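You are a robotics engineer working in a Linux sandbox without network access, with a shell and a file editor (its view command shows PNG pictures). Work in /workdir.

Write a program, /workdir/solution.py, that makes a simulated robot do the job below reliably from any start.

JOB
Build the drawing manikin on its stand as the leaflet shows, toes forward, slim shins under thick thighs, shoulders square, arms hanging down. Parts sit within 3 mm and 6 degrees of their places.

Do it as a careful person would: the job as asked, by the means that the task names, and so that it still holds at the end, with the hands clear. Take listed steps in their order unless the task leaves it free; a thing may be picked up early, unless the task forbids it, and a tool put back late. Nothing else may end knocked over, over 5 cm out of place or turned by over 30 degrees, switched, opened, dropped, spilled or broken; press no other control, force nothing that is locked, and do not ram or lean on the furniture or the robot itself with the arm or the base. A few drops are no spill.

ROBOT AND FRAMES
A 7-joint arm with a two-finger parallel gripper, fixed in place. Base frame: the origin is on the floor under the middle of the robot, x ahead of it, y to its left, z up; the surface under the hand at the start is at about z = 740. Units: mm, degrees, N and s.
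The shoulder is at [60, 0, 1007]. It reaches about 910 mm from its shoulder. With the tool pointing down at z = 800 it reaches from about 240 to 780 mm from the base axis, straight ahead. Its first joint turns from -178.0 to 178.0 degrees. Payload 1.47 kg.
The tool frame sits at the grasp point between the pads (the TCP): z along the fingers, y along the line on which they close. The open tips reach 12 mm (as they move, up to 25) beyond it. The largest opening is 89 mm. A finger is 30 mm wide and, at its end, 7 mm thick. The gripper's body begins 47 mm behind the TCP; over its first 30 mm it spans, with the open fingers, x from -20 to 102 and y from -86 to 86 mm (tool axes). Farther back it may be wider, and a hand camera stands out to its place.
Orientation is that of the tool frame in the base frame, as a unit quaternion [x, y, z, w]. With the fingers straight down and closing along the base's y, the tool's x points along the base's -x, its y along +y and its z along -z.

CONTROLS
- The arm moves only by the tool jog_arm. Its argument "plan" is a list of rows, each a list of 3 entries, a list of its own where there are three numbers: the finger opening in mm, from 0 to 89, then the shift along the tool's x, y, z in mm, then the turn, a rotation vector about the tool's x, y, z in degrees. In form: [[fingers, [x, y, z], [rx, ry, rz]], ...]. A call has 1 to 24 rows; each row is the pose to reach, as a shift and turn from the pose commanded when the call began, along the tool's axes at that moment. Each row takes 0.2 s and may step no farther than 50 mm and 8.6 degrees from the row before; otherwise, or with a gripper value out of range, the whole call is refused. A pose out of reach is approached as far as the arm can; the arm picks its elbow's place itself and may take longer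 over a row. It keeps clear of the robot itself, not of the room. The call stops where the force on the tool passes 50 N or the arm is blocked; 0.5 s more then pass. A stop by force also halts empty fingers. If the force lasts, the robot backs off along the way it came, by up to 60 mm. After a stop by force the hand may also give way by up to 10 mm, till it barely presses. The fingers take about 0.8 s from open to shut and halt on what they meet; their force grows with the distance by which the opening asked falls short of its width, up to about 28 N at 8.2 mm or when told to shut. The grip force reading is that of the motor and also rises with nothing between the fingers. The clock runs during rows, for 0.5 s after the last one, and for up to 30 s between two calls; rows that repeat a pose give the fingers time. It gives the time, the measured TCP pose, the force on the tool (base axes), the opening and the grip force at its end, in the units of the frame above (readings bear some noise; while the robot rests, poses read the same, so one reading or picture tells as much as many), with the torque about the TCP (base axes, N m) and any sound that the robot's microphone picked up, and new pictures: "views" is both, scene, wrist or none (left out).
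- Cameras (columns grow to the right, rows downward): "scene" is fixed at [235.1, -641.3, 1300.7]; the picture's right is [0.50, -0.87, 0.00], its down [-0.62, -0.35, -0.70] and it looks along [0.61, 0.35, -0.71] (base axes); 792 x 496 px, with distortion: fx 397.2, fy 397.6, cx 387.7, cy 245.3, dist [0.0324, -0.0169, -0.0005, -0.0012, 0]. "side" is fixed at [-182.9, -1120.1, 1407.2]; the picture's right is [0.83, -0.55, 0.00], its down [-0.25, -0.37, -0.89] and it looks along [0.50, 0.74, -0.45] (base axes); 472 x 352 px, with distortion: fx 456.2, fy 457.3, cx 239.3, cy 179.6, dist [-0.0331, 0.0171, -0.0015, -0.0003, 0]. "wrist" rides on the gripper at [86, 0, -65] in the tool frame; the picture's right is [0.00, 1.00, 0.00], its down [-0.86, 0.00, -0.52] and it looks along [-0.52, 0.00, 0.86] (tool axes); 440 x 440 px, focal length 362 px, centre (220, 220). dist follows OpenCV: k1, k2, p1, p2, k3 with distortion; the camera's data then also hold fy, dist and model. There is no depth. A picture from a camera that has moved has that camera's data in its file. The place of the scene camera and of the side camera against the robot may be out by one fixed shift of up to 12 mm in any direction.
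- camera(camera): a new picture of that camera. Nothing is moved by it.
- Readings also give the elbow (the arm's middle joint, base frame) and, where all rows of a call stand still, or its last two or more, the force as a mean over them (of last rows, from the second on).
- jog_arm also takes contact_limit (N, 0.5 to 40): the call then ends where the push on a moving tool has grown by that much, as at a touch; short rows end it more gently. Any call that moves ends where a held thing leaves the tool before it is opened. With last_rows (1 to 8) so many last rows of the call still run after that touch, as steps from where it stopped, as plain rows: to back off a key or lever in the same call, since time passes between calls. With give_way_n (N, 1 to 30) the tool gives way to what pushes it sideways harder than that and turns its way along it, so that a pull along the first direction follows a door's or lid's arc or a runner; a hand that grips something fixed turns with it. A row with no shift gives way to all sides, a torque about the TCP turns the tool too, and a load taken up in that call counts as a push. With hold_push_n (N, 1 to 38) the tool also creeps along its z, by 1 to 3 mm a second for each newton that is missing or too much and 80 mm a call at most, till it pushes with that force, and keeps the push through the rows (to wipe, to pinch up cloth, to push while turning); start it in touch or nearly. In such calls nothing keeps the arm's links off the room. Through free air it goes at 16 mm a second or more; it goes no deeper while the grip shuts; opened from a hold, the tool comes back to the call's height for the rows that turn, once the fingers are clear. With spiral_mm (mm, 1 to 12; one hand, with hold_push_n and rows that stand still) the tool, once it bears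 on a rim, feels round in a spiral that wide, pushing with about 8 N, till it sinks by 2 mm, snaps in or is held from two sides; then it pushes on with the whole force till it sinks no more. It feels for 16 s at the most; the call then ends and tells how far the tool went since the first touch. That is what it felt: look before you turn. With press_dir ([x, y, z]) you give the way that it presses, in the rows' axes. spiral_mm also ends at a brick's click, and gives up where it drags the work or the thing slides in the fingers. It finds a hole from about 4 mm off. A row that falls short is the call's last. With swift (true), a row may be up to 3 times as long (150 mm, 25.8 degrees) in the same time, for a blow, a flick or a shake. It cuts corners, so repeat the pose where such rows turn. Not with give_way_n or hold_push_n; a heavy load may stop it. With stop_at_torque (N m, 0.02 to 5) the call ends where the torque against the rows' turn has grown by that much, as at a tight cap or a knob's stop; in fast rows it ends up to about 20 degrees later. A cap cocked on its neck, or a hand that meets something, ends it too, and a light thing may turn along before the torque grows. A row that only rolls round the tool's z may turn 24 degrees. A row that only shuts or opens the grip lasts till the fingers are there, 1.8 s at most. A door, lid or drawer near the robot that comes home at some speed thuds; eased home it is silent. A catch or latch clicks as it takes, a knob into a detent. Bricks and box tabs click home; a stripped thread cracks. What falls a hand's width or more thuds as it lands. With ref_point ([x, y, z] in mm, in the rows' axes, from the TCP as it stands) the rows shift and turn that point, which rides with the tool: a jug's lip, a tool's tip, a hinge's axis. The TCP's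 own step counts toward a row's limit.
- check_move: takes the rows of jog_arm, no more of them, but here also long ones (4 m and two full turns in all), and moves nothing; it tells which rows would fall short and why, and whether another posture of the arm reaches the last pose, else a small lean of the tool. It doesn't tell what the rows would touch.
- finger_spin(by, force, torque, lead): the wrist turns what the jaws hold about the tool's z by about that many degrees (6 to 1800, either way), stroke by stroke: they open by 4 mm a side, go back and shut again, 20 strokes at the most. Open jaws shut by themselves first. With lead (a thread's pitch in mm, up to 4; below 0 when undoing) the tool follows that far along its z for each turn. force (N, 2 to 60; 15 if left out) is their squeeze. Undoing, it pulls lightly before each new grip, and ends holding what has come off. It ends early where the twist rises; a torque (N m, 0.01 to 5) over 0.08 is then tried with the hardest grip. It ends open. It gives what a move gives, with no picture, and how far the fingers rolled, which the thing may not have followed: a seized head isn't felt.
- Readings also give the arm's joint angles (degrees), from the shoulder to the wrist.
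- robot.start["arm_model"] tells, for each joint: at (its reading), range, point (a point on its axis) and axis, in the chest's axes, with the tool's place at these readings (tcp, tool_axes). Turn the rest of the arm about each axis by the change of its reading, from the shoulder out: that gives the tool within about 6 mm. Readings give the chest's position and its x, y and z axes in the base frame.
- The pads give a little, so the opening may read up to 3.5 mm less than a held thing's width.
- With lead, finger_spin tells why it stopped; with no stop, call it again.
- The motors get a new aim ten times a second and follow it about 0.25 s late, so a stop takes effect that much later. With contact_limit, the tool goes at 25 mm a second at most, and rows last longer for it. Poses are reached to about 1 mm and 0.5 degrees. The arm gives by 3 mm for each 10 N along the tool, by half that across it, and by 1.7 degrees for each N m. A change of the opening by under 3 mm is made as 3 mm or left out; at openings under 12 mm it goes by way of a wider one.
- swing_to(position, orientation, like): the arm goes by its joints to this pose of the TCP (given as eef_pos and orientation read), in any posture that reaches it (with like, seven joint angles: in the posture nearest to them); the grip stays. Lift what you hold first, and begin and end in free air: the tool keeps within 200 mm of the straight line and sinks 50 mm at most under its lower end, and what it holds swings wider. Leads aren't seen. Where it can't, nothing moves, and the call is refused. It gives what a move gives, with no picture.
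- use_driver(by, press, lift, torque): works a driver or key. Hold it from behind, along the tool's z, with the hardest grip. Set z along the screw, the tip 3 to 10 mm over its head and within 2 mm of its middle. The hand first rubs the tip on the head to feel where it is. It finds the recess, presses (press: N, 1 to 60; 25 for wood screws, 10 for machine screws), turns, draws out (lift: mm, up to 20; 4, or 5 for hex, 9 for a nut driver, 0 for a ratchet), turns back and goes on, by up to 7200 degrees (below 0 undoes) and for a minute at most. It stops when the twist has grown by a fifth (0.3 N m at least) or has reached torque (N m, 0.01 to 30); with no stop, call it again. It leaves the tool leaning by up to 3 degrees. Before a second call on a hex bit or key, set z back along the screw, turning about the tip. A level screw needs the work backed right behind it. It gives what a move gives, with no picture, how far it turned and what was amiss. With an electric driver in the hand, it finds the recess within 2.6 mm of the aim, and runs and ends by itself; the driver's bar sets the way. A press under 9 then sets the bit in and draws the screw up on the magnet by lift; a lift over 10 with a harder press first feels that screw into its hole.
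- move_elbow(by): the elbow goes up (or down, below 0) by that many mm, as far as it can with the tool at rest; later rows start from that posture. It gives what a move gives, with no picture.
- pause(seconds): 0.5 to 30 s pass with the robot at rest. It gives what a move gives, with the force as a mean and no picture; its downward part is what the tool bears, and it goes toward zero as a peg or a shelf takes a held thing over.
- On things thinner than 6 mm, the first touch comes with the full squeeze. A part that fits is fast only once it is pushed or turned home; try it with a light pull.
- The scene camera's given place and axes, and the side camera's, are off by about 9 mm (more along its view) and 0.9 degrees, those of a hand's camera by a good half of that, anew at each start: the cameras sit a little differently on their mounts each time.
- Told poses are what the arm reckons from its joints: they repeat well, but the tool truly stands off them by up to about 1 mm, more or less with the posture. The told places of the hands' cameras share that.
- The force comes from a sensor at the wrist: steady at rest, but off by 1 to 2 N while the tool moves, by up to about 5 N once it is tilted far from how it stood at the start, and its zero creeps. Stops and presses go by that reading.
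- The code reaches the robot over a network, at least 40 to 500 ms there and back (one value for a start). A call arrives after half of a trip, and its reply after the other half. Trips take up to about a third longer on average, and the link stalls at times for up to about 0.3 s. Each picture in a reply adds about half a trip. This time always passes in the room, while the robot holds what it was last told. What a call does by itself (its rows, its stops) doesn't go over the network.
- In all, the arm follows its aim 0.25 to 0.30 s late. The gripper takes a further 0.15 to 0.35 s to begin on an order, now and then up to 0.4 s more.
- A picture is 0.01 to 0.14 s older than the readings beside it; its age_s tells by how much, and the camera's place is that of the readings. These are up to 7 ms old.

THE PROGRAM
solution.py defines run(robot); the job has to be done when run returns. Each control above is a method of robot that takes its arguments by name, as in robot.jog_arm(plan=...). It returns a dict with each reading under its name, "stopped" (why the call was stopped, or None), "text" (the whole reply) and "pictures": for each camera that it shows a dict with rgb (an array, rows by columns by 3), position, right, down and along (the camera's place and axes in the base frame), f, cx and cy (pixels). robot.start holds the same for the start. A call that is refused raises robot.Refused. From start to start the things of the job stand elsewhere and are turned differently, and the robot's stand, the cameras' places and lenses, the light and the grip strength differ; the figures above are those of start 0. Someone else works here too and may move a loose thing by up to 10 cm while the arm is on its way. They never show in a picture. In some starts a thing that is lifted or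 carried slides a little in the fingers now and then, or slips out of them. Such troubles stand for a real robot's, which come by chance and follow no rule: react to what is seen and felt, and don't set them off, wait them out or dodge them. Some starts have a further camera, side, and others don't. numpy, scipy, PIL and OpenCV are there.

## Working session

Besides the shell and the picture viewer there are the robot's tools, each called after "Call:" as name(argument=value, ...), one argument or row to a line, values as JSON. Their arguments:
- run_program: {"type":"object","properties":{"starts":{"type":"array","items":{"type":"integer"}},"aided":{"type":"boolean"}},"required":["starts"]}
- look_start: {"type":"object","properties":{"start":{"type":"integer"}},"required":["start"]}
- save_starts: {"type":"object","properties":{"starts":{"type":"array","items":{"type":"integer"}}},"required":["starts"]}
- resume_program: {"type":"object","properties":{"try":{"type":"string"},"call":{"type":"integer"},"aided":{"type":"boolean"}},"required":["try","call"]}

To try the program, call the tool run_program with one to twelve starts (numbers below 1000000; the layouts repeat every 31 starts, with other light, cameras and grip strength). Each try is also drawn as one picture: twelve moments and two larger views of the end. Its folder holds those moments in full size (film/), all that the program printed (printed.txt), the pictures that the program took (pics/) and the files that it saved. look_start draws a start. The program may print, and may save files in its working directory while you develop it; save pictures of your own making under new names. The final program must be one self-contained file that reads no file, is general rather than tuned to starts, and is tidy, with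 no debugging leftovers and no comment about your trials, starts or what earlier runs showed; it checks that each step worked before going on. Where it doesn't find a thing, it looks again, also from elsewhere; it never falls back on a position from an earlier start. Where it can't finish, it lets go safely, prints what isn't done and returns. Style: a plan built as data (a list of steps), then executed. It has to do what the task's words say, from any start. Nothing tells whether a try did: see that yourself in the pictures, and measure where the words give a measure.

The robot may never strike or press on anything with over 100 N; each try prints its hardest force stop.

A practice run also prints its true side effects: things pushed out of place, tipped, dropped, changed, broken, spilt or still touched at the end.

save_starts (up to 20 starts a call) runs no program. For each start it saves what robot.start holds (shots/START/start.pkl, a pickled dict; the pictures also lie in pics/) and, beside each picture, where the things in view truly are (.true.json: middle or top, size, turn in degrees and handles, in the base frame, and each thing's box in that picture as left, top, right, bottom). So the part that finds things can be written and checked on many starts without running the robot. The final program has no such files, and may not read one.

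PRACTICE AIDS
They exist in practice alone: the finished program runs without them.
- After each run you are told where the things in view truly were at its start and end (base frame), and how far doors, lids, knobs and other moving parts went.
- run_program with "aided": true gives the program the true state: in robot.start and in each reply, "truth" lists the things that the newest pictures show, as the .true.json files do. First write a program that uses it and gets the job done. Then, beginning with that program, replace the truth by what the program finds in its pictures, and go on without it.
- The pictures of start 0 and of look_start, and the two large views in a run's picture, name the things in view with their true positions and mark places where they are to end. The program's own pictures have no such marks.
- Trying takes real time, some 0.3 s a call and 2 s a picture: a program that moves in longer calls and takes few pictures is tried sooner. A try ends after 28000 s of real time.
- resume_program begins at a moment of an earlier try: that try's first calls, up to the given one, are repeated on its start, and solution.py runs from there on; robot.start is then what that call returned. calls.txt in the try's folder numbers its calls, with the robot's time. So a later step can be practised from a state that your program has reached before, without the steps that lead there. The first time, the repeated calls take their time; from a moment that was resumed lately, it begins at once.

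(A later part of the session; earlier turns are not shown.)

```bash
cd /workdir/dev; cat src/1_shapes.py src/2_motion.py
```

```text
"""Builds the drawing manikin on its stand.

Every part is found by fitting its outline to pictures of the wrist camera, on the
board and again in the fingers. PLAN lists the leaflet's steps; run() executes them.
Units are mm, degrees and N; a pose is a 4 x 4 matrix.
"""
from collections import Counter, namedtuple
from contextlib import suppress
from functools import cache
from itertools import permutations, product

import cv2
import numpy as np
from numpy.linalg import inv, norm
from scipy.ndimage import gaussian_filter1d
from scipy.sparse.csgraph import dijkstra
from scipy.spatial import ConvexHull, KDTree
from scipy.spatial.distance import cdist
from scipy.spatial.transform import Rotation

# ------------------------------------------------------------------------------- plan

# A place is x, y, z and a turn in the figure's frame: x along the stand's pins, toes
# towards -y, z up from the board. "on" names the pins' owners, "depth" is the pins' length.
Step = namedtuple("Step", "name action part place on depth", defaults=(None, None, (), 0))

PLAN = [
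    Step("free hand", "free_hand"),
    Step("overview", "take_stock"),
    Step("stand", "set_stand"),
    Step("upright", "set_upright"),
    Step("left foot", "stack", "foot", (20, 0, 20, 0), ["stand"], 30),
    Step("right foot", "stack", "foot", (-20, 0, 20, 0), ["stand"], 30),
    Step("left shin", "stack", "shin", (20, 0, 36, 0), ["stand"], 14),
    Step("right shin", "stack", "shin", (-20, 0, 36, 0), ["stand"], 14),
    Step("left thigh", "stack", "thigh", (20, 0, 106, 0), ["left shin"], 14),
    Step("right thigh", "stack", "thigh", (-20, 0, 106, 0), ["right shin"], 14),
    Step("hips", "stack", "hips", (0, 0, 184, 0), ["left thigh", "right thigh"], 14),
    Step("waist ball", "stack", "waist ball", (0, 0, 218, 0), ["hips"], 34),
    Step("chest", "stack", "chest", (0, 0, 238, 0), ["hips"], 14),
    Step("head", "stack", "head", (0, 0, 300, 0), ["chest"], 14),
    Step("left arm", "hang", "arm", (40.7, 0, 158.3, 0), ["chest"], 17),
    Step("right arm", "hang", "arm", (-40.7, 0, 158.3, 180), ["chest"], 17),
    Step("last look", "inspect"),
]
TRIES = 8   # how often a step may fail before the job is given up

TABLE_Z = 740.0
BOARD_SIZE = np.array([880.0, 320.0])
BOARD_THICKNESS = 9.0
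STAND_TOP = 20.0
WALL = 630.0    # a wall stands at least this far left of the board's middle
MAST = np.array([-105.0, 175.0, TABLE_Z])   # the foot of the post on the robot's pedestal
CLEAR = 100.0   # no loose part is taller; the hand travels above this height


class Trouble(Exception):
    """A step did not work out; it may be tried again."""


# --------------------------------------------------------------------------- geometry

X, Y, Z = np.eye(3)
RANDOM = np.random.default_rng(0)


def unit(v):
    return v / norm(v, axis=-1, keepdims=True)


def shift(*offset):
    offset = np.asarray(offset[0] if len(offset) == 1 else offset, float)
    pose = np.tile(np.eye(4), offset.shape[:-1] + (1, 1))
    pose[..., :3, 3] = offset
    return pose


def turn(vector):
    vector = np.asarray(vector, float)
    pose = np.tile(np.eye(4), vector.shape[:-1] + (1, 1))
    pose[..., :3, :3] = Rotation.from_rotvec(vector, degrees=True).as_matrix()
    return pose


def motion(change):
    return shift(change[:3]) @ turn(change[3:])


def turn_vector(pose):
    return Rotation.from_matrix(pose[..., :3, :3]).as_rotvec(degrees=True)


def turn_between(a, b):
    """The shortest turn that takes direction a to direction b."""
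    axis = np.cross(a, b)
    if norm(axis) < 1e-9:
        return turn(X * (0 if a @ b > 0 else 180))
    return turn(unit(axis) * np.degrees(np.arctan2(norm(axis), a @ b)))


def angle(a, b):
    return np.degrees(np.arccos(np.clip((unit(a) * unit(b)).sum(-1), -1, 1)))


def heading(v):
    return np.degrees(np.arctan2(v[..., 1], v[..., 0]))


def wrap(degrees, period=360):
    return (degrees + period / 2) % period - period / 2


def origin(pose):
    return pose[..., :3, 3]


def axis(pose, index):
    return pose[..., :3, index]


def carry(pose, points):
    if np.ndim(points) == 1:
        return pose[..., :3, :3] @ points + origin(pose)
    return points @ np.swapaxes(pose[..., :3, :3], -1, -2) + pose[..., None, :3, 3]


def about(frame, change):
    """A change given in the axes of a frame, as a change in the base frame."""
    return frame @ change @ inv(frame)


def level(pose):
    """The pose turned upright about its origin."""
    return about(shift(origin(pose)), turn_between(axis(pose, 2), Z)) @ pose


def placed(step):
    """The pose that the step's part is to have in the figure's frame."""
    return shift(step.place[:3]) @ turn(Z * step.place[3])


def shifts(direction, distances):
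    return shift(np.outer(distances, direction))


def turns(direction, degrees):
    return turn(np.outer(degrees, direction))


def plane(frame, half_size, spacing):
    """A grid of points in the frame's x-y plane."""
    x, y = (np.arange(-half, half + 1, spacing) for half in half_size)
    return carry(frame, np.stack(np.meshgrid(x, y, 0, indexing="ij"), -1)[:, :, 0])


def nearest(points, point):
    return points[norm(points - point, axis=1).argmin()]


def thinned(points, spacing):
    return points[np.unique(np.round(points / spacing), axis=0, return_index=True)[1]]


# ------------------------------------------------------------------------------ parts

WOOD, WALNUT, STEEL, HOLE = range(4)
CIRCLE = np.array([(np.cos(a), np.sin(a), 0) for a in np.arange(32) * np.pi / 16])

# A grip: the point to hold, the closing directions (degrees from the part's x), the
# width there, how far the finger tips should pass the point, a cost, how far the fingers
# may be pitched about their closing line, and how far aside from the point they may be.
Grip = namedtuple("Grip", "point directions width bite cost pitches asides",
                  defaults=(0, range(-105, 106, 15), (0, 9, -9)))
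ALL_ROUND = tuple(range(0, 360, 15))


def lathe(profile, depth=1.0, material=WOOD, place=np.eye(4)):
    """Convex slices of a turned body; the profile lists heights and radii."""
    rings = [carry(place, CIRCLE * (r, r * depth, 0) + z * Z) for z, r in profile]
    return [(np.vstack(pair), material) for pair in zip(rings, rings[1:])]


def pin(root, tip, place=np.eye(4)):
    return lathe([(root, 2.95), (tip - 1.8, 2.95), (tip, 1.85)], 1, STEEL, place)


def skin(points):
    """Points spread over the surface of a convex piece."""
    triangles = points[ConvexHull(points).simplices]
    areas = norm(np.cross(*(triangles[:, 1:] - triangles[:, :1]).transpose(1, 0, 2)), axis=1)
    chosen = RANDOM.choice(triangles, int(areas.sum() / 12), p=areas / areas.sum())
    return (chosen * RANDOM.dirichlet((1, 1, 1), len(chosen))[..., None]).sum(1)


def hole(centre, outward):
    return [(carry(shift(centre) @ turn_between(Z, outward), CIRCLE * 3.05), outward)]


class Shape:
    """A part as convex pieces in its own frame, z up from its foot.

    rests: roughly the directions that can point up while it lies or stands on a flat top.
    symmetry: the turns about its z that leave it the same.
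    tipped: more directions that may point up as it is let go, so that it tips into a rest.
    """

    def __init__(self, name, pieces, grips, rests, symmetry=ALL_ROUND, holes=(), tipped=()):
        self.name, self.pieces, self.grips, self.holes = name, pieces, grips, holes
        self.symmetry, self.round, self.tipped = symmetry, symmetry == ALL_ROUND, np.array(tipped)
        self.points = np.vstack([points for points, _ in pieces])
        solids = [points for points, material in pieces if material in (WOOD, WALNUT)]
        volumes = [ConvexHull(points).volume for points in solids]
        self.volume = sum(volumes)
        self.centre = np.average([p.mean(0) for p in solids], axis=0, weights=volumes)
        self.cloud = thinned(np.vstack([self.points] + [skin(points) for points, _ in pieces]), 4)
        self.box = np.array([[self.points.min(0), self.points.max(0)]])
        spread = RANDOM.uniform(*self.box[0], (1500, 3))
        faces = [ConvexHull(points).equations for points in solids]
        inside = np.any([(spread @ f[:, :3].T + f[:, 3]).max(1) < 0 for f in faces], axis=0)
        self.core = spread[inside][:120]
        steel = [points for points, material in pieces if material == STEEL]
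        self.tips = np.array([points[len(CIRCLE):].mean(0) for points in steel[1::2]])
        faces = -ConvexHull(self.points).equations[:, :3]
        self.rests = [faces[np.argmax(faces @ rest)] for rest in rests]

    def resting(self, up, yaw, x, y, floor):
        """The pose in which the part rests with its centre over x, y."""
        pose = turn(Z * yaw) @ turn_between(up, Z)
        centre = pose[:3, :3] @ self.centre
        return shift(x - centre[0], y - centre[1], floor - (self.points @ up).min()) @ pose


FOOT = np.array([(6.5, 11.4, 0), (9.3, 4.7, 0), (10.1, -23.5, 0), (5.4, -35.2, 0),
                 (6.6, 11.9, 11.6), (9.1, 7.2, 13.8), (9.4, -10.2, 12.6), (10.5, -23.7, 8.3),
                 (4.9, -35, 4.2), (6.3, 8.1, 16), (6.8, 5.8, 16), (7.7, -7.5, 16)])
SHOULDER = np.array([31.4, 0, 47.0])    # the hole in the chest
ARM_PIN = np.array([-27.0, 0, 126.55])  # the tip of an arm's pin
ELBOW = np.array([0, 0, 73.0])          # where the fingers fit between arm and waist

SHAPES = {shape.name: shape for shape in [
    Shape("stand",
          lathe([(0, 52.6), (3.4, 57.7), (12.2, 58.1), (20, 52.2)], material=WALNUT)
          + pin(20, 50, shift(20, 0, 0)) + pin(20, 50, shift(-20, 0, 0)),
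          [Grip((0, 0, 38), (0, 180), 46, 13)], [Z], symmetry=(0, 180)),
    Shape("foot", [(np.vstack([FOOT, FOOT * (-1, 1, 1)]), WOOD)],
          [Grip((0, 9, 6), (0, 180), 19.7, 3, pitches=range(-30, 31, 15), asides=[0]),
           Grip((0, 0, 6), (0, 180), 20.4, 3, cost=35, asides=[0]),
           Grip((0, -10, 7), (0, 180), 21, 4, cost=60, pitches=range(-180, 180, 15)),
           Grip((0, -11.5, 3), (90, 270), 47, 4, cost=70)],
          [Z, X, -X, -Y, (0, 0.4, -1)], symmetry=(0,),
          holes=hole((0, 0, 16), Z) + hole((0, 0, 0), -Z),
          tipped=[(0.6, 0, 0.8), (-0.6, 0, 0.8), (0, 0.8, 0.6), (0, -0.6, 0.8)]),
    Shape("shin",
          lathe([(0, 6.85), (3.4, 7.95), (44.6, 10.95), (49.3, 10.45), (57.3, 7.85), (62.8, 9.7),
                 (66.9, 9.1), (70, 6.9)]) + pin(70, 84),
          [Grip((0, 0, 46), ALL_ROUND, 22, 10)], [Z, (1, 0, 0.07)]),
    Shape("thigh",
          lathe([(0, 8.85), (3.55, 10), (49.9, 14.2), (54.1, 13.65), (61.9, 10.1), (68.7, 12.4),
                 (74.2, 11.6), (78, 8.9)]) + pin(78, 92),
          [Grip((0, 0, 51), ALL_ROUND, 28.5, 10)], [Z, (1, 0, 0.09)]),
    Shape("hips",
          lathe([(0, 30.6), (2.3, 33.8), (4, 35.1), (19.4, 32.7), (34, 23.4)], 0.586) + pin(34, 68),
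          [Grip((0, 0, 9), (90, 270), 40, 6), Grip((0, 0, 19), (90, 270), 39, 5, cost=30),
           Grip((0, 0, 8), (0, 180), 69, 5, cost=40)],
          [Z, (0, 1, -0.1)], symmetry=(0, 180)),
    Shape("waist ball", lathe([(0, 10.7), (4.9, 15.35), (14.6, 15.5), (20, 11.2)]),
          [Grip((0, 0, 10), ALL_ROUND, 31, 7)], [Z, X],
          holes=hole((0, 0, 20), Z) + hole((0, 0, 0), -Z)),
    Shape("chest",
          lathe([(0, 19.6), (2.4, 22.5), (10, 25.3), (35.6, 31.6), (40.7, 31.8), (53.7, 31.45),
                 (62, 20.4)], 0.648) + pin(62, 76),
          [Grip((0, 0, 44), (90, 270), 40.5, 16), Grip((0, 0, 44), (0, 180), 63, 12, cost=40)],
          [Z, (0, 1, 0.16)], symmetry=(0, 180),
          holes=hole(SHOULDER, X) + hole(SHOULDER * (-1, 1, 1), -X)),
    Shape("head",
          lathe([(0, 8), (9.8, 7.6), (15.9, 11.9), (31.6, 15.85), (36.7, 15.9), (44.9, 13.85),
                 (47.6, 12.1), (53, 5.3)]),
          [Grip((0, 0, 34), ALL_ROUND, 32, 10)], [Z, (1, 0, 0.25)]),
    Shape("arm",
          lathe([(0, 2.2), (6, 6.75), (15.4, 7.25), (24, 5.2), (55.1, 8.35), (59.3, 8.15),
                 (67.8, 6.2), (72.9, 7.5), (78.2, 6.6), (107.5, 9.45), (117.8, 7.65),
                 (125.1, 10.2), (128, 10.2), (132.9, 8.65), (136.5, 3.1)])
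          + pin(9.5, -ARM_PIN[0], shift(0, 0, ARM_PIN[2]) @ turn(-90 * Y)),
          [Grip(ELBOW, (15, 165), 16.5, 5, 0, range(60, 121, 15), [0]),
           Grip(ELBOW, (0, 180), 16.5, 5, 20, range(60, 121, 15), [0]),
           Grip(ELBOW, [90], 16.5, 6, 50, range(30, 91, 15), [0]),
           Grip(ELBOW, [270], 16.5, 6, 50, range(-90, -29, 15), [0]),
           Grip((0, 0, 12), range(165, 376, 15), 14.3, 5, 70, range(60, 121, 15))]
          + [Grip((0, 0, z), range(150, 391, 15), width, 5, 50, range(45, 136, 15))
             for z, width in ((45, 16.5), (73, 16.5), (100, 18.7))],
          [(0, 1, 0.03), (0, -1, 0.03)], symmetry=(0,),
          tipped=[(-0.5, 0.866, 0.03), (-0.5, -0.866, 0.03), (0, 0.3, -0.954), (0, -0.3, -0.954)]),
]}


class Thing:
    """A part and its pose; home is its pose in the figure's frame once it is mounted."""

    def __init__(self, shape, pose):
        self.shape, self.pose, self.home = shape, pose, None
        self.match = self.marks = self.support = self.missed = 0

    def point(self, local):
        return carry(self.pose, local)

    def centre(self):
        return self.point(self.shape.centre)

    def is_arm(self):
        return self.shape.name == "arm"

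    def up(self):
        """The direction in the part's own frame that points up."""
        return self.pose[2, :3]


# ----------------------------------------------------------------------------- motion

DOWN = turn(180 * Y)    # the fingers straight down
OPEN = 88.0

# The part in the fingers, with its pose in the tool's frame.
Load = namedtuple("Load", "thing pose")


def finger_tip(opening):
    """How far the finger tips reach beyond the TCP."""
    return np.sqrt(55 ** 2 - (opening / 2 - 9) ** 2) - 30


def gripper_boxes(opening):
    """Low and high corners of the gripper's parts on the tool's +y side, fingers first."""
    half, tip = opening / 2, finger_tip(opening)
    return np.array([
        [(-15, half, tip - 42), (15, half + 7, tip)],
        [(-9, half + 7, tip - 45), (9, half + 13, tip - 9)],
        [(-10, half + 2, tip - 60), (10, half + 27, tip - 35)],
        [(-12, half / 2 + 8, -95), (12, 54 + 0.77 * half, tip - 49)],
        [(-22, 0, -75), (22, 47, -45)],
        [(-58, 0, -128), (-30, 25, -72)],
        [(35, 0, -133), (93, 11, -72)],
        [(65, 0, -98), (107, 19, -49)],
        [(-42, 0, -160), (42, 56, -72)]])


def corners(boxes):
    return np.vstack([list(product(*box.T)) for box in boxes])


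def folded(points):
    """Points in the tool's frame, mirrored to its +y side."""
    return np.where([0, 1, 0], np.abs(points), points)


def box_distance(points, boxes):
    """The least distance between any of the points and any of the boxes."""
    points, (low, high) = points.T.copy()[:, None], boxes.transpose(1, 2, 0)[..., None]
    beyond = np.maximum(low - points, points - high)
    return (norm(np.maximum(beyond, 0), axis=0) + np.minimum(beyond.max(0), 0)).min(initial=99)


class Reach:
    """The arm's kinematics. Its postures keep the elbow upright, the third joint at 0."""

    FREE = [0, 1, 3, 4, 5]
    WRISTS = [(0, 70), (80, 80), (-80, 80), (0, -50)]

    def __init__(self, start):
        model = start["arm_model"]
        chest, tool = shift(start["chest position"]), shift(model["tcp"])
        chest[:3, :3] = np.transpose(start["chest axes"])
        tool[:3, :3] = Rotation.from_matrix(np.transpose(model["tool_axes"])).as_matrix()
        self.at, self.limits = np.array(model["at"]), np.array(model["range"]) + (7, -7)
        self.points = carry(chest, np.array(model["point"]))
        self.axes = unit(np.array(model["axis"])) @ chest[:3, :3].T
        self.tool, self.shoulder = chest @ tool, self.points[0]

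    def forward(self, joints):
        """The tool's poses, and the joints' points and axes, for rows of joint angles."""
        link, points, axes = np.eye(4), [], []
        for point, direction, change in zip(self.points, self.axes, (joints - self.at).T):
            link = link @ shift(point) @ turns(direction, change) @ shift(-point)
            points.append(carry(link, point))
            axes.append(link[:, :3, :3] @ direction)
        return link @ self.tool, np.stack(points, 1), np.stack(axes, 1)

    def near(self, poses, seeds):
        """The joint angles for the poses nearest to the seeds; NaN where there are none."""
        joints = np.nan_to_num(np.broadcast_to(seeds, (len(poses), 7)), nan=30.0)
        for _ in range(25):
            tool, points, axes = self.forward(joints)
            tcp, along = origin(tool), axis(tool, 2)
            miss = np.hstack([(origin(poses) - tcp) / 300, axis(poses, 2) - along])
            if np.abs(miss).max(initial=0) < 1e-4:
                break
            rates = np.concatenate([np.cross(axes, tcp[:, None] - points) / 300,
                                    np.cross(axes, along[:, None])], 2)[:, self.FREE]
            square = rates @ rates.transpose(0, 2, 1) + 1e-4 * np.eye(5)
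            step = np.linalg.solve(square, rates @ miss[..., None])[..., 0]
            step /= np.maximum(1, np.abs(step).max(1, keepdims=True) / 0.4)
            joints[:, self.FREE] += np.degrees(step)
            joints = np.clip(joints, *self.limits.T)
        joints[:, 6] = wrap(joints[:, 6] + turn_vector(inv(tool) @ poses)[:, 2])
        good = ((np.abs(miss).max(1) < 1e-3) & (np.abs(joints[:, 6]) < self.limits[6, 1])
                & (norm(points[:, 5] - self.shoulder, axis=1) < 635))
        return np.where(good[:, None] & np.isfinite(seeds), joints, np.nan)

    def solve(self, poses):
        joints = np.full((len(poses), 7), np.nan)
        wrists = origin(poses) - 200 * axis(poses, 2) - self.shoulder
        for roll, pitch in self.WRISTS:
            left = np.isnan(joints[:, 0]) & (norm(wrists, axis=1) < 750)
            if left.any():
                seeds = np.tile([0.0, 0, 0, 120, roll, pitch, 0], (left.sum(), 1))
                seeds[:, 0] = heading(wrists[left])
                joints[left] = self.near(poses[left], seeds)
        return joints

    def follow(self, poses, joints):
        """Like near, for a short straight move: no joint may have to jump."""
        result = self.near(poses, joints)
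        return np.where((np.abs(result - joints).max(1) < 45)[:, None], result, np.nan)

    def strain(self, joints):
        """A cost for a joint near its limit, a straight elbow, a straight or flipped wrist."""
        margins = np.hstack([joints - self.limits[:, 0], self.limits[:, 1] - joints,
                             np.abs(joints[:, 3:4]) - 25, np.abs(joints[:, 5:6]) - 5])
        return np.maximum(15 - margins, 0).sum(1) + 20 * (joints[:, 5] < 0)


class Room:
    """What is known of the surroundings, and how much space a pose leaves."""

    def __init__(self, reach):
        self.reach, self.things, self.studs = reach, [], np.empty((0, 3))
        self.board = self.leaflet = self.fixed = self.stand = None
        self.robot = np.vstack([CIRCLE * 75 + reach.shoulder + z * Z for z in range(-270, 80, 20)]
                               + [CIRCLE[::2] * 35 + MAST + z * Z for z in range(0, 800, 25)])

    def set_board(self, board):
        """The board's y points away from the robot; the leaflet leans behind it."""
        along, up = np.mgrid[-270:271:15, 0:271:15].reshape(2, -1)
        behind = np.maximum(208 - 0.17 * np.abs(along), 180) + 0.36 * up
        self.leaflet = carry(board, np.column_stack([along, behind, up - BOARD_THICKNESS]))
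        wall = plane(board @ shift(-WALL, -100, 350) @ turn(90 * Y), (350, 450), 25).reshape(-1, 3)
        self.board, self.fixed = board, np.vstack([self.leaflet, wall, self.robot])

    def beyond_board(self, points):
        return (np.abs(carry(inv(self.board), points)[..., :2]) - BOARD_SIZE / 2).max(-1)

    def floor(self, points):
        """The height of the table, the board or the stand under the points."""
        height = origin(self.board)[2] - BOARD_THICKNESS * (self.beyond_board(points) > 2)
        if self.stand is None:
            return height
        on_stand = norm((points - origin(self.stand.pose))[..., :2], axis=-1) < 53
        return height + STAND_TOP * on_stand

    def settle(self, thing):
        """Gives a part that was let go the pose in which it comes to rest."""
        lowest = min(carry(thing.pose, thing.shape.points), key=lambda point: point[2])
        righting = turn_between(axis(thing.pose, 2), Z) if thing.up()[2] > 0.5 else np.eye(4)
        landing = shift(*lowest[:2], self.floor(thing.centre()))
        thing.pose = landing @ righting @ shift(-lowest) @ thing.pose

    def loose(self):
        return [thing for thing in self.things if thing.home is None]

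    def obstacles(self, but=()):
        clouds = [carry(thing.pose, thing.shape.cloud) for thing in self.things if thing not in but]
        return np.vstack([self.fixed, self.studs] + clouds)

    def gripper_space(self, poses, opening, obstacles, load=None):
        """The gap between the obstacles and the gripper with its load."""
        boxes, space = gripper_boxes(opening), np.empty(len(poses))
        for i, distances in enumerate(cdist(carry(poses, -60 * Z), obstacles)):
            local = carry(inv(poses[i]), obstacles[distances < (210 if load else 160)])
            space[i] = box_distance(folded(local), boxes)
            if load:
                local = carry(inv(load.pose), local)
                space[i] = min(space[i], box_distance(local, load.thing.shape.box))
        return space

    def floor_space(self, poses, opening, load=None):
        points = corners(gripper_boxes(opening))
        points = [points, points * (1, -1, 1)]
        if load:
            points.append(carry(load.pose, load.thing.shape.cloud[::4]))
        points = carry(poses, np.vstack(points))
        return (points[..., 2] - self.floor(points)).min(1)

    def arm_space(self, joints, obstacles):
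        """The gap around the wrist and the forearm, taken as a chain of balls.

        The upper arm and the elbow's bulge come near nothing but the mast.
        """
        tool, points, axes = self.reach.forward(joints)
        elbow, wrist, flange = points[:, 3], points[:, 5], origin(tool) - 175 * axis(tool, 2)
        hub = flange - 75 * axis(tool, 2)
        balls = [(flange, 48), ((flange + hub) / 2, 52), (hub, 58), (wrist, 65)]
        balls += [(wrist + (elbow - wrist) * t, 65) for t in (0.2, 0.4, 0.6, 0.8, 1)]
        centres, radii = np.stack([c for c, _ in balls], 1), np.array([r for _, r in balls])
        gaps = KDTree(obstacles).query(centres)[0]
        gaps = (np.minimum(gaps, centres[..., 2] - origin(self.board)[2]) - radii).min(1)
        upper = [*np.linspace(points[:, 1], elbow, 7), elbow - 40 * axes[:, 3]]
        return np.minimum(gaps, norm((upper - MAST)[..., :2], axis=2).min(0) - 100)

    def space(self, joints, opening, obstacles, load=None):
        """The least gap in each posture; far below zero where there is no posture."""
        space, known = np.full(len(joints), -99.0), np.isfinite(joints[:, 0])
        if known.any():
            poses = self.reach.forward(joints[known])[0]
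            space[known] = np.min([self.gripper_space(poses, opening, obstacles, load),
                                   self.floor_space(poses, opening, load),
                                   self.arm_space(joints[known], obstacles)], axis=0)
        return space

    def route(self, start, goal, opening, load=None):
        """Postures from start to goal that free straight moves of the joints connect."""
        obstacles = thinned(self.obstacles(but=[load.thing] if load else ()), 8)
        ends = np.array([start, goal])
        end_poses = self.reach.forward(ends)[0]
        end_space = self.space(ends, opening, obstacles, load)
        lowest = min(CLEAR, *self.floor_space(end_poses, opening, load)) - 15

        def free(joints):
            poses = self.reach.forward(joints)[0]
            away = norm(origin(poses)[:, None] - origin(end_poses), axis=2)
            needed = np.minimum(25, (end_space - 2 + 0.15 * away).min(1))
            return ((self.space(joints, opening, obstacles, load) > needed)
                    & (self.floor_space(poses, opening, load) > lowest))

        def clear(a, b):
            return free(np.linspace(a, b, 3 + int(np.abs(b - a) @ (.7, .7, .5, .6, .3, .4, .15))))

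        if clear(start, goal).all():
            return [start, goal]
        nodes = [self.reach.near(shift(lift * Z - back * axis(end_poses, 2)) @ end_poses, ends)
                 for lift in (0, 60, 140, 240) for back in (0, 60, 140) if lift or back]
        nodes.append(start + (goal - start) * RANDOM.uniform(0, 1, (160, 1))
                     + RANDOM.normal((0, -15, 0, 0, 0, 0, 0), (20, 20, 0, 25, 10, 25, 0), (160, 7)))
        nodes = np.clip(np.vstack(nodes), *self.reach.limits.T)
        nodes = nodes[np.isfinite(nodes[:, 0])]
        nodes = np.vstack([ends, nodes[free(nodes)]])
        lengths = 15 + norm((nodes[:, None] - nodes) * (1, 1, 1, 1, .5, .7, .2), axis=2)
        lengths[0, 1], checked = np.inf, set()
        for _ in range(400):
            before, path = dijkstra(lengths, indices=0, return_predecessors=True)[1], [1]
            if before[1] < 0:
                break
            while path[0]:
                path.insert(0, before[path[0]])
            for a, b in zip(path, path[1:]):
                if (a, b) not in checked and not clear(nodes[a], nodes[b]).all():
                    lengths[a, b] = np.inf
                    lengths[[a, b]] += 8
                    break
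                checked.add((a, b))
            else:
                return list(nodes[path])
        raise Trouble("there is no free way for the arm")


class Hand:
    """The robot's moves. aim is the pose last commanded, pose the one measured.

    gripped is the load's pose as it was when the fingers closed, or when the part was
    last seen to have slid.
    """

    def __init__(self, robot, room):
        self.robot, self.room, self.load, self.gripped = robot, room, None, None
        self.aim = self.pose = self.joints = self.width = None
        self._read(robot.start)
        self.opening = min(self.width, OPEN)

    def _read(self, reply):
        """Takes in the readings; tells whether the move fell short of the aim."""
        before, self.width = self.width, reply["gripper_width"]
        self.joints, self.pose = np.array(reply["joint angles"]), shift(reply["eef_pos"])
        self.pose[:3, :3] = Rotation.from_quat(reply["orientation"]).as_matrix()
        short = self.aim is None or reply["stopped"] or norm(origin(self.aim - self.pose)) > 4
        if short:
            self.aim = self.pose
        if self.load:
            self.load.thing.pose = self.pose @ self.load.pose
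            if self.width < before - 5:
                raise Trouble(f"the {self.load.thing.shape.name} slipped in the fingers")
        return bool(short)

    def glide(self, goal, step=30.0, touch=None):
        """Moves straight to the goal; tells whether a touch or a stop ended the move."""
        options = {"contact_limit": touch} if touch else {}
        while True:
            change = inv(self.aim) @ goal
            change = np.concatenate([origin(change), turn_vector(change)])
            count = int(max(norm(change[:3]) / step, norm(change[3:]) / 6)) + 1
            rows = np.outer(np.arange(1, min(count, 24) + 1) / count, change)
            plan = [[float(self.opening), row[:3].tolist(), row[3:].tolist()] for row in rows]
            reply = self.robot.jog_arm(plan=plan, **options)
            self.aim = self.aim @ motion(rows[-1])
            short = self._read(reply)
            if short or count <= 24:
                return short

    def move(self, goal, step=30.0, touch=None):
        if self.glide(goal, step, touch):
            raise Trouble("the hand was stopped on its way")

    def grip(self, opening):
        self.opening = opening
        self.glide(self.aim)

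    def rest(self):
        self._read(self.robot.pause(seconds=0.5))

    def travel(self, joints):
        """Goes through free air to a posture."""
        route = self.room.route(self.joints, joints, self.width, self.load)
        for a, b in zip(route, route[1:]):
            count = int(np.max(np.abs(b - a) / (55, 35, 35, 35, 55, 45, 170))) + 1
            for posture in np.linspace(a, b, count + 1)[1:]:
                self.swing(posture)

    def swing(self, joints, splits=2):
        """Goes straight to a posture; in halves, or at last by rows, if the robot refuses."""
        goal = self.room.reach.forward(joints[None])[0][0]
        orientation = Rotation.from_matrix(goal[:3, :3]).as_quat()
        try:
            reply = self.robot.swing_to(position=origin(goal).tolist(),
                                        orientation=orientation.tolist(), like=joints.tolist())
        except self.robot.Refused:
            note("refused", self.joints, joints)  #D
            if not splits:
                return self.move(goal)
            self.swing((self.joints + joints) / 2, splits - 1)
            return self.swing(joints, splits - 1)
        self.aim = goal
        if self._read(reply):
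            raise Trouble("the arm was stopped on its way")
```

```bash
cd /workdir/dev; cat src/3_eye.py
```

```text
# ----------------------------------------------------------------------------- vision

# Things that move together in a fit, and how far (mm, degrees) they may be off along and
# about the axes of the frame.
Guess = namedtuple("Guess", "things frame spread")
Outline = namedtuple("Outline", "places pixels normals materials")

WIDE, NEAR, FINE = (16, 12, 8, 5, 3, 2, 2), (8, 5, 3, 2, 2), (3, 2, 2)  # edge searches, px
STANDING = (8, 8, 1e-3, 1e-3, 1e-3, 3)      # the spread of the stand on the board


def chroma(rgb):
    """Red and blue against green, on a log scale that light and shade leave alone."""
    logs = np.log(np.maximum(rgb, 0) + 4)
    return logs[..., ::2] - logs[..., 1:2]


def sample(image, pixels, outside=0.0, method=cv2.INTER_LINEAR):
    if not pixels.size:
        return np.zeros(pixels.shape[:-1] + image.shape[2:])
    return cv2.remap(image, pixels.astype(np.float32), None, method, borderValue=(outside,) * 3)


def grown(mask, pixels):
    size = (2 * pixels + 1,) * 2
    return cv2.dilate(mask.astype(np.uint8), cv2.getStructuringElement(cv2.MORPH_ELLIPSE, size)) > 0


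class View:
    """A picture and its camera. blocked marks the pixels that the hand covers."""

    def __init__(self, picture):
        self.rgb = picture["rgb"].astype(np.float32)
        self.told = shift(picture["position"])
        axes = np.transpose([picture["right"], picture["down"], picture["along"]])
        self.told[:3, :3] = Rotation.from_matrix(axes).as_matrix()
        self.camera, self.focal = self.told, picture["f"]
        self.middle = np.array([picture["cx"], picture["cy"]]) - 0.5
        self.bend = picture.get("dist", (0, 0))[:2]
        self.chroma = chroma(cv2.blur(self.rgb, (3, 3)))
        self.blocked = np.zeros(self.rgb.shape[:2], bool)

    def project(self, points):
        local = carry(inv(self.camera), points)
        flat = local[..., :2] / np.maximum(local[..., 2:], 5)
        square = np.minimum((flat ** 2).sum(-1, keepdims=True), 2)
        stretch = 1 + self.bend[0] * square + self.bend[1] * square ** 2
        return flat * stretch * self.focal + self.middle

    def read(self, mask, points):
        """The mask's values at the points; NaN where they are out of sight."""
        values = np.where(self.blocked, np.nan, mask).astype(np.float32)
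        return sample(values, self.project(points), np.nan, cv2.INTER_NEAREST)

    def paint(self, pieces):
        mask = np.zeros(self.blocked.shape, np.uint8)
        for points in pieces:
            points = points[carry(inv(self.camera), points)[:, 2] > 5]
            if len(points):
                hull = cv2.convexHull(np.int32(self.project(points) * 16))
                cv2.fillConvexPoly(mask, hull, 1, shift=4)
        return mask

    def silhouette(self, thing, materials=(WOOD, STEEL)):
        if not self.shows(thing.centre(), -250):
            return np.zeros(self.blocked.shape, np.uint8)
        return self.paint(carry(thing.pose, points)
                          for points, material in thing.shape.pieces if material in materials)

    def shows(self, point, margin=0):
        return (np.abs(self.project(point) - self.middle) < self.middle - margin).all()

    def outline(self, thing, covered):
        """Points along the thing's outline, but for those near the covered pixels."""
        eye = carry(inv(thing.pose), origin(self.camera))
        holes = [(points, HOLE) for points, outward in thing.shape.holes
                 if unit(eye - points[0]) @ outward > 0.25]
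        parts, fences = [], []
        for points, material in thing.shape.pieces + holes:
            in_front = material == HOLE or (
                material == STEEL and (points[32] - points[0]) @ (eye - points[0]) > 0)
            points = carry(thing.pose, points)
            if carry(inv(self.camera), points)[:, 2].min() < 20:
                continue
            pixels = self.project(points)
            ring = cv2.convexHull(pixels.astype(np.float32), returnPoints=False)[:, 0]
            ring = np.append(ring, ring[0])
            sides = np.diff(pixels[ring], axis=0)
            normals = unit(sides[:, ::-1] * (1, -1) + 1e-9)
            ends = np.append(0, np.cumsum(norm(sides, axis=1)))
            steps = np.interp(np.arange(0.3, ends[-1], 3), ends, np.arange(len(ends)))
            side, share = steps.astype(int), steps[:, None] % 1
            places = points[ring[side]] * (1 - share) + points[ring[side + 1]] * share
            labels = np.tile([material, len(parts), in_front], (len(side), 1))
            parts.append(np.hstack([places, normals[side], labels]))
            fences.append((normals, (normals * pixels[ring[:-1]]).sum(1), material))
        table = np.vstack(parts + [np.empty((0, 8))])
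        places, outward, (materials, numbers, in_front) = table[:, :3], table[:, 3:5], table.T[5:]
        pixels = self.project(places)
        keep = sample(np.float32(covered | self.blocked), pixels[None], 1)[0] == 0
        keep &= (np.abs(pixels - self.middle) < self.middle - 6).all(1)
        for number, (normals, limits, material) in enumerate(fences):
            asked = keep & (numbers != number) & ((in_front == 0) | (materials == material))
            gaps = [((pixels[asked] + out * outward[asked]) @ normals.T - limits).max(1)
                    for out in (0.02, 2.5)]
            keep[asked] = np.min(gaps, axis=0) > np.where(materials[asked] < material, 2, 0)
        return Outline(places[keep], pixels[keep], outward[keep], materials[keep])

    def across(self, outline, offsets):
        """The colours at these distances outside the outline."""
        pixels = outline.pixels[:, None] + outline.normals[:, None] * np.array(offsets)[:, None]
        return sample(self.rgb, pixels, method=cv2.INTER_CUBIC)

    def rates(self, outline, frame):
        """How far the outline moves outwards for each mm and degree that the frame moves."""
        local = carry(inv(self.camera), outline.places)
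        inward = -(outline.normals * local[:, :2]).sum(1) / local[:, 2]
        push = np.column_stack([outline.normals, inward]) * self.focal / local[:, 2:]
        push = push @ self.camera[:3, :3].T
        twist = np.radians(np.cross(outline.places - origin(frame), push))
        return np.hstack([push @ frame[:3, :3], twist @ frame[:3, :3]])


class Eye:
    """Finds things in the wrist camera's pictures and refines their poses."""

    def __init__(self, hand, start):
        self.hand, self.room = hand, hand.room
        self.told_mount = inv(hand.pose) @ View(start["pictures"]["wrist"]).told
        self.error = np.eye(4)      # how the camera truly sits against its told place
        self.white, self.vividness = np.zeros(2), 1.0

    def mount(self):
        return self.told_mount @ self.error

    def view(self, picture):
        """A view from the hand as it stands, whose readings are truer than the picture's."""
        view = View(picture)
        view.told, view.width = self.hand.pose @ self.told_mount, self.hand.width
        self.adjust(view)
        return view

    def adjust(self, view):
        """Puts the view's camera where it truly sits, and masks the fingers."""
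        view.camera, tool = view.told @ self.error, view.told @ inv(self.told_mount)
        fingers = [corners([box]) * (1.15, side, 1)
                   for box in gripper_boxes(view.width)[:3] for side in (1, -1)]
        view.blocked = grown(view.paint(carry(tool, finger) for finger in fingers), 5)

    # Colours

    def learn_colours(self, views):
        """Takes the table as white and the board's green as the measure of vividness."""
        points = plane(self.room.board, BOARD_SIZE / 2 + 70, 10)
        beyond = self.room.beyond_board(points)
        seen = np.array([[view.read(view.chroma[..., i], points) for i in (0, 1)]
                         for view in views])
        self.white = np.nanmedian(seen[:, :, beyond > 35], axis=(0, 2))
        green = np.nanmedian(seen[:, :, beyond < -30], axis=(0, 2)) - self.white
        self.vividness = np.clip(-green[0] / 0.23, 0.6, 1.6)

    def likeness(self, colours, material):
        """From 0 to 1, how much the colours (as chroma) are those of the material.

        Wood that mirrors the gripper loses its yellow, and counts half.
        """
        red, blue = np.moveaxis((colours - self.white) / self.vividness, -1, 0)
        if material == WOOD:
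            return (np.clip((red + 0.05) / 0.13, 0, 1) * np.clip((0.01 - blue) / 0.32, 0.5, 1)
                    * np.clip((0.18 - blue - 1.3 * red) / 0.14, 0, 1))
        if material == STEEL:
            return np.clip((red + 0.2) / 0.12, 0, 1) * np.clip((0.14 - red) / 0.1, 0, 1)
        return np.clip((red + 0.15) / 0.3, 0, 1)

    def mask(self, view, material):
        least = {WOOD: 0.68, WALNUT: 0.9, STEEL: 0.5}[material]
        alike = self.likeness(view.chroma, material) > least
        if material == WOOD:
            return alike
        return alike & ~grown(self.mask(view, WOOD), 4 if material == STEEL else 1)

    # Fitting outlines

    def _edges(self, view, outline, reach):
        """How far outside the outline the picture's edge lies; NaN where there is none.

        An edge is the sharpest change of colour that has the material just inside it.
        """
        offsets = np.arange(-reach - 7, reach + 3.1, 0.5)
        colours, rows = view.across(outline, offsets), np.arange(len(outline.pixels))
        tints = np.dstack([chroma(colours), 0.4 * np.log(np.maximum(colours.sum(2), 0) + 30)])
        kinds = outline.materials[:, None]
        inside = np.select([kinds == WOOD, kinds == WALNUT],
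                           [self.likeness(tints[..., :2], kind) for kind in (WOOD, WALNUT)],
                           default=-3 * tints[..., 2])
        before = np.max([inside[:, start:start - 20] for start in (0, 3, 6, 9)], axis=0)
        drop = np.where(kinds == STEEL, reach <= 5, before - inside[:, 19:-1])
        sharpness = norm(gaussian_filter1d(tints, 1.5, axis=1, order=1), axis=2)[:, 14:-6]
        nearness = np.exp(-0.5 * (offsets[14:-6] / reach) ** 2)
        best = (sharpness * np.clip(drop, 0, 0.5) * nearness).argmax(1)
        found = (drop[rows, best] > 0.35) & (sharpness[rows, best] > 0.018)
        window = colours[rows[:, None], best[:, None] + np.arange(8, 21)]
        inner, outer = window[:, 1:3].mean(1), window[:, -3:-1].mean(1)
        step, shade = inner - outer, unit(outer + 1)
        weight = step - 0.8 * (step * shade).sum(1, keepdims=True) * shade
        share = ((window - outer[:, None]) * weight[:, None]).sum(2)
        share /= (step * weight).sum(1, keepdims=True) + 1e-6
        return np.where(found, offsets[best + 14] - 2.25 + share[:, 2:-2].sum(1) / 2, np.nan)

    def _outlines(self, view, things, others):
        """The things' outlines where no other wood meets them; others counts that wood."""
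        things = [thing for thing in things if view.shows(thing.centre(), -100)]
        masks = [view.silhouette(thing) for thing in things]
        for thing, own in zip(things, masks):
            outline = view.outline(thing, grown(others + sum(masks) > own, 4))
            if len(outline.pixels):
                yield thing, outline

    def _others(self, view, things):
        skipped = list(things) + ([self.hand.load.thing] if self.hand.load else [])
        return sum((view.silhouette(thing) for thing in self.room.things if thing not in skipped),
                   np.zeros(view.blocked.shape, np.uint8))

    def fit(self, views, guesses, reaches=NEAR, shake=0.35, calibrate=False):
        """Moves the guessed things so that their outlines meet the edges in the views.

        Each view may be off by shake, and its edges may lie a little inside or outside.
        Sets each thing's match (the share of its outline found), marks (from -1 to 1, how
        well its pins and holes show), missed (how many points were not found) and support
        (the points found less those missed).
        """
        things = list({id(thing): thing for guess in guesses for thing in guess.things}.values())
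        others = [self._others(view, things) for view in views]
        spread = np.hstack([np.array([5, 5, 5, 1, 1, 1]) if calibrate else np.full(6, 1e-4)]
                           + [guess.spread for guess in guesses]
                           + [(shake, shake, shake, 0.3)] * len(views))
        total, first_view = np.zeros(len(spread)), 6 + 6 * len(guesses)
        for reach in reaches:
            square, pull = np.diag(spread ** -2.0), -total / spread ** 2
            tally = {thing: np.zeros((2, 2)) for thing in things}
            for number, view in enumerate(views):
                own = slice(first_view + 4 * number, first_view + 4 * number + 4)
                view.camera = shift(total[own][:3]) @ view.told @ self.error
                for thing, outline in self._outlines(view, things, others[number]):
                    miss = self._edges(view, outline, reach) - total[own][3]
                    is_mark, is_found = outline.materials > WALNUT, np.abs(miss) < 1.3
                    np.add.at(tally[thing], (1 * is_mark, 1 * is_found), 1)
                    rates = np.zeros((len(miss), len(spread)))
                    rates[:, :6] = -view.rates(outline, view.camera)
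                    rates[:, own] = 1
                    rates[:, own][:, :3] = -view.rates(outline, np.eye(4))[:, :3]
                    for index, guess in enumerate(guesses, 1):
                        if thing in guess.things:
                            rates[:, 6 * index:6 * index + 6] = view.rates(outline, guess.frame)
                    weights = np.nan_to_num(1 / (1 + (miss / (0.3 * reach)) ** 2))
                    square += rates.T * weights @ rates
                    pull += rates.T * weights @ np.nan_to_num(miss)
            change = np.linalg.solve(square, pull)
            total += change
            self.error = self.error @ motion(change[:6])
            for index, guess in enumerate(guesses, 1):
                for thing in guess.things:
                    thing.pose = about(guess.frame, motion(change[6 * index:][:6])) @ thing.pose
        for view in views:
            view.camera = view.told @ self.error
        for thing, (body, marks) in tally.items():
            thing.match = body[1] / max(body.sum(), 20)
            thing.marks = (marks[1] - marks[0]) / (marks.sum() + 10)
            thing.missed, thing.support = body[0] + marks[0], (body + marks) @ (-1, 1)

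    def search(self, views, things, frame, changes):
        """Makes that one of the changes, given in the frame, with which the outlines show most.

        Where the views hardly tell, the smaller turn wins.
        """
        poses = [thing.pose for thing in things]
        others = [self._others(view, things) for view in views]

        def contrast(change):
            total = -min(0.03 * norm(turn_vector(change)), 1.5)
            for thing, pose in zip(things, poses):
                thing.pose = about(frame, change) @ pose
            for view, wood in zip(views, others):
                for _, outline in self._outlines(view, things, wood):
                    inner, outer = view.across(outline, (-2, 2)).transpose(1, 0, 2)
                    steps = norm(inner - outer, axis=1) / norm(inner + outer + 30, axis=1)
                    total += (np.minimum(steps, 0.25) - 0.06)[outline.materials != WALNUT].sum()
            return total

        contrast(max(changes, key=contrast))

    def filled(self, views, thing):
        """The share of the thing's body that the views show as wood; NaN if they hardly show it."""
        points = carry(thing.pose, thing.shape.core)
        seen = np.array([view.read(self.mask(view, WOOD), points[None]) for view in views])
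        return np.nanmean(seen) if np.isfinite(seen).sum() > 30 else np.nan

    def stray_wood(self, view, point, radius):
        """Whether wood that belongs to no known thing shows on the floor round the point."""
        known = grown(self._others(view, []) + view.paint([self.room.leaflet])
                      + view.silhouette(self.room.stand, [WALNUT]), 9)
        stray = ~grown(~self.mask(view, WOOD) | known, 2)
        return np.nansum(view.read(stray, plane(shift(point), (radius, radius), 3))) > 12

    # Finding things

    def find_board(self, views, centre, half_size, spacing, yaws):
        """The board's pose: where a rectangle of its size covers the most green, if any."""
        votes = 0
        for view in views:
            light = view.rgb.sum(2)
            red, blue = (view.chroma - np.median(view.chroma[light > np.quantile(light, 0.9)], 0)).T
            green = ((red < -0.11) & (blue < 0.03)).T & (light > 60)
            votes += np.nan_to_num(view.read(green * 1.5 - 0.5, plane(centre, half_size, spacing)))
        options = []
        for yaw in yaws:
            points = plane(centre @ turn(Z * yaw), half_size, spacing)
            cells = (carry(inv(centre), points)[..., 1::-1] + half_size[::-1]) / spacing
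            size = tuple(int(side // spacing) // 2 * 2 + 1 for side in BOARD_SIZE[::-1])
            cover = cv2.boxFilter(sample(votes, cells), -1, size, borderType=cv2.BORDER_CONSTANT)
            options.append((cover.max(), yaw, points.reshape(-1, 3)[cover.argmax()]))
        cover, yaw, point = max(options, key=lambda option: option[0])
        if cover < 0.2:
            return None
        board = shift(point) @ turn(Z * (heading(axis(centre, 0)) + yaw))
        return board @ turn(Z * (0 if axis(board, 1) @ point > 0 else 180))

    def _solid(self, views, material, points, share):
        """Which of the points that share of the views show in the material; wood hides walnut."""
        masks = [np.where(self.mask(view, WOOD) & (material == WALNUT), np.nan,
                          grown(self.mask(view, material), 1)) for view in views]
        seen = np.array([view.read(mask, points) for view, mask in zip(views, masks)])
        count = np.isfinite(seen).sum(0)
        return (count >= 2) & (np.nansum(seen, 0) > share * count)

    def _patches(self, points, solid, known, gap, least):
        """The connected patches of solid points away from known things, the largest first."""
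        if known:
            clouds = KDTree(np.vstack([carry(thing.pose, thing.shape.cloud) for thing in known]))
            solid[solid] = clouds.query(points[solid])[0] > gap
        _, labels, sizes, _ = cv2.connectedComponentsWithStats(np.uint8(solid))
        sizes = sizes[:, cv2.CC_STAT_AREA]
        return [points[labels == n] for n in 1 + np.argsort(-sizes[1:]) if sizes[n] >= least]

    def footprints(self, views, material, known=(), margin=150):
        """The patches just over the floor that the views agree to show in the material."""
        points = plane(self.room.board, BOARD_SIZE / 2 + margin, 2.5)
        points[..., 2] = 10 + (self.room.floor(points) if material == WOOD else points[..., 2])
        share = 0.75 if material == WOOD else 0.55
        solid = np.any([self._solid(views, material, points + up * Z, share) for up in (-3, 4)], 0)
        return self._patches(points, ~grown(~solid, 1), known, 10, 4)

    def find_studs(self, views):
        """The tops of the small steel studs that stand on the board."""
        points = plane(self.room.board, BOARD_SIZE / 2 - 20, 1.5)
        solid = np.all([self._solid(views, STEEL, points + up * Z, 0.55) for up in (5, 9)], 0)
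        patches = self._patches(points, solid, self.room.things, 4, 3)
        tops = [patch.mean(0) + CIRCLE[::4] * 3.5 + 11 * Z for patch in patches if len(patch) < 60]
        return np.reshape(tops, (-1, 3))

    def identify(self, views, point, shapes):
        """The loose part, resting in one of its ways, that looks most like what is at the point."""
        views = [view for view in views if view.shows(point, 10)] or views
        views = sorted(views, key=lambda view: norm(origin(view.camera) - point))[:6]
        masks = [self.mask(view, WOOD) for view in views]
        options = [list(self._placings(views, masks, point, shape)) for shape in shapes]
        things = []
        for placings in sorted(options, key=lambda placings: -max(p[0] for p in placings))[:5]:
            for _, thing in placings:
                self.fit(views, [self.freedom(thing, len(views))])
                things.append(thing)
            if max(map(self.credit, things)) > 0.88:
                break
        thing = max(things, key=self.credit)
        self.fit_loose(views, thing, FINE)
        return thing

    def fit_loose(self, views, thing, reaches=NEAR):
        """Fits a loose thing. An arm may have rolled by any angle, which only its pin shows."""
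        self.fit(views, [self.freedom(thing, len(views))], reaches)
        if thing.is_arm():
            self.search(views, [thing], thing.pose, turns(Z, np.arange(0, 360, 7.5)))
            self.fit(views, [self.freedom(thing, len(views))], FINE)

    def _placings(self, views, masks, point, shape):
        """For each of the shape's rests, where it is best covered by wood, and a score."""
        nudges = plane(np.eye(4), (6, 6), 3).reshape(-1, 1, 3)
        floor = self.room.floor(point)
        for up in shape.rests:
            yaws = (0,) if shape.round and up[2] > 0.9 else range(0, 360, 9)
            poses = np.array([shape.resting(up, yaw, *point[:2], floor) for yaw in yaws])
            cores = carry(poses, shape.core)
            low = np.abs(cores[0, :, 2] - floor - 8) < 7
            moves = (point - cores[:, low].mean(1))[:, None, None] * (1, 1, 0) + nudges
            points = (cores[:, None] + moves).reshape(-1, len(shape.core), 3)
            seen = np.array([view.read(mask, points) for view, mask in zip(views, masks)])
            shares = np.nansum(seen, (0, 2)) / np.maximum(np.isfinite(seen).sum((0, 2)), 1)
            shares = shares.reshape(moves.shape[:2])
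            best = shares.max(1).argmax()
            for yaw in {best, (best + len(yaws) // 2) % len(yaws)}:
                pose = shift(moves[yaw, shares[yaw].argmax(), 0]) @ poses[yaw]
                yield shape.volume ** 0.5 * (5 * shares[yaw].max() - 4), Thing(shape, pose)

    def credit(self, thing):
        """A loose thing's match, less if it floats or lies in an unusual way."""
        points = carry(thing.pose, thing.shape.points)
        gap = (points[:, 2] - self.room.floor(points)).min()
        unusual = thing.up()[2] < 0.8 and not thing.is_arm()
        return thing.match + 0.1 * thing.marks - 0.03 * max(abs(gap) - 2, 0) - 0.12 * unusual

    def freedom(self, thing, views):
        """How a loose thing may be off. On the board's edge it may lean, if enough views tell."""
        if thing is self.room.stand:
            return Guess([thing], thing.pose, STANDING)
        points = carry(thing.pose, thing.shape.points)
        beyond = self.room.beyond_board(points[points[:, 2] < points[:, 2].min() + 12])
        lean = 0.1 if thing.up()[2] > 0.999 else 2
        if views > 1 and beyond.max() > -4 and beyond.min() < 4:
            return Guess([thing], shift(thing.centre()), (8, 8, 4, 10, 10, 20))
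        return Guess([thing], shift(thing.centre()), (8, 8, lean / 4, lean, lean, 20))
```

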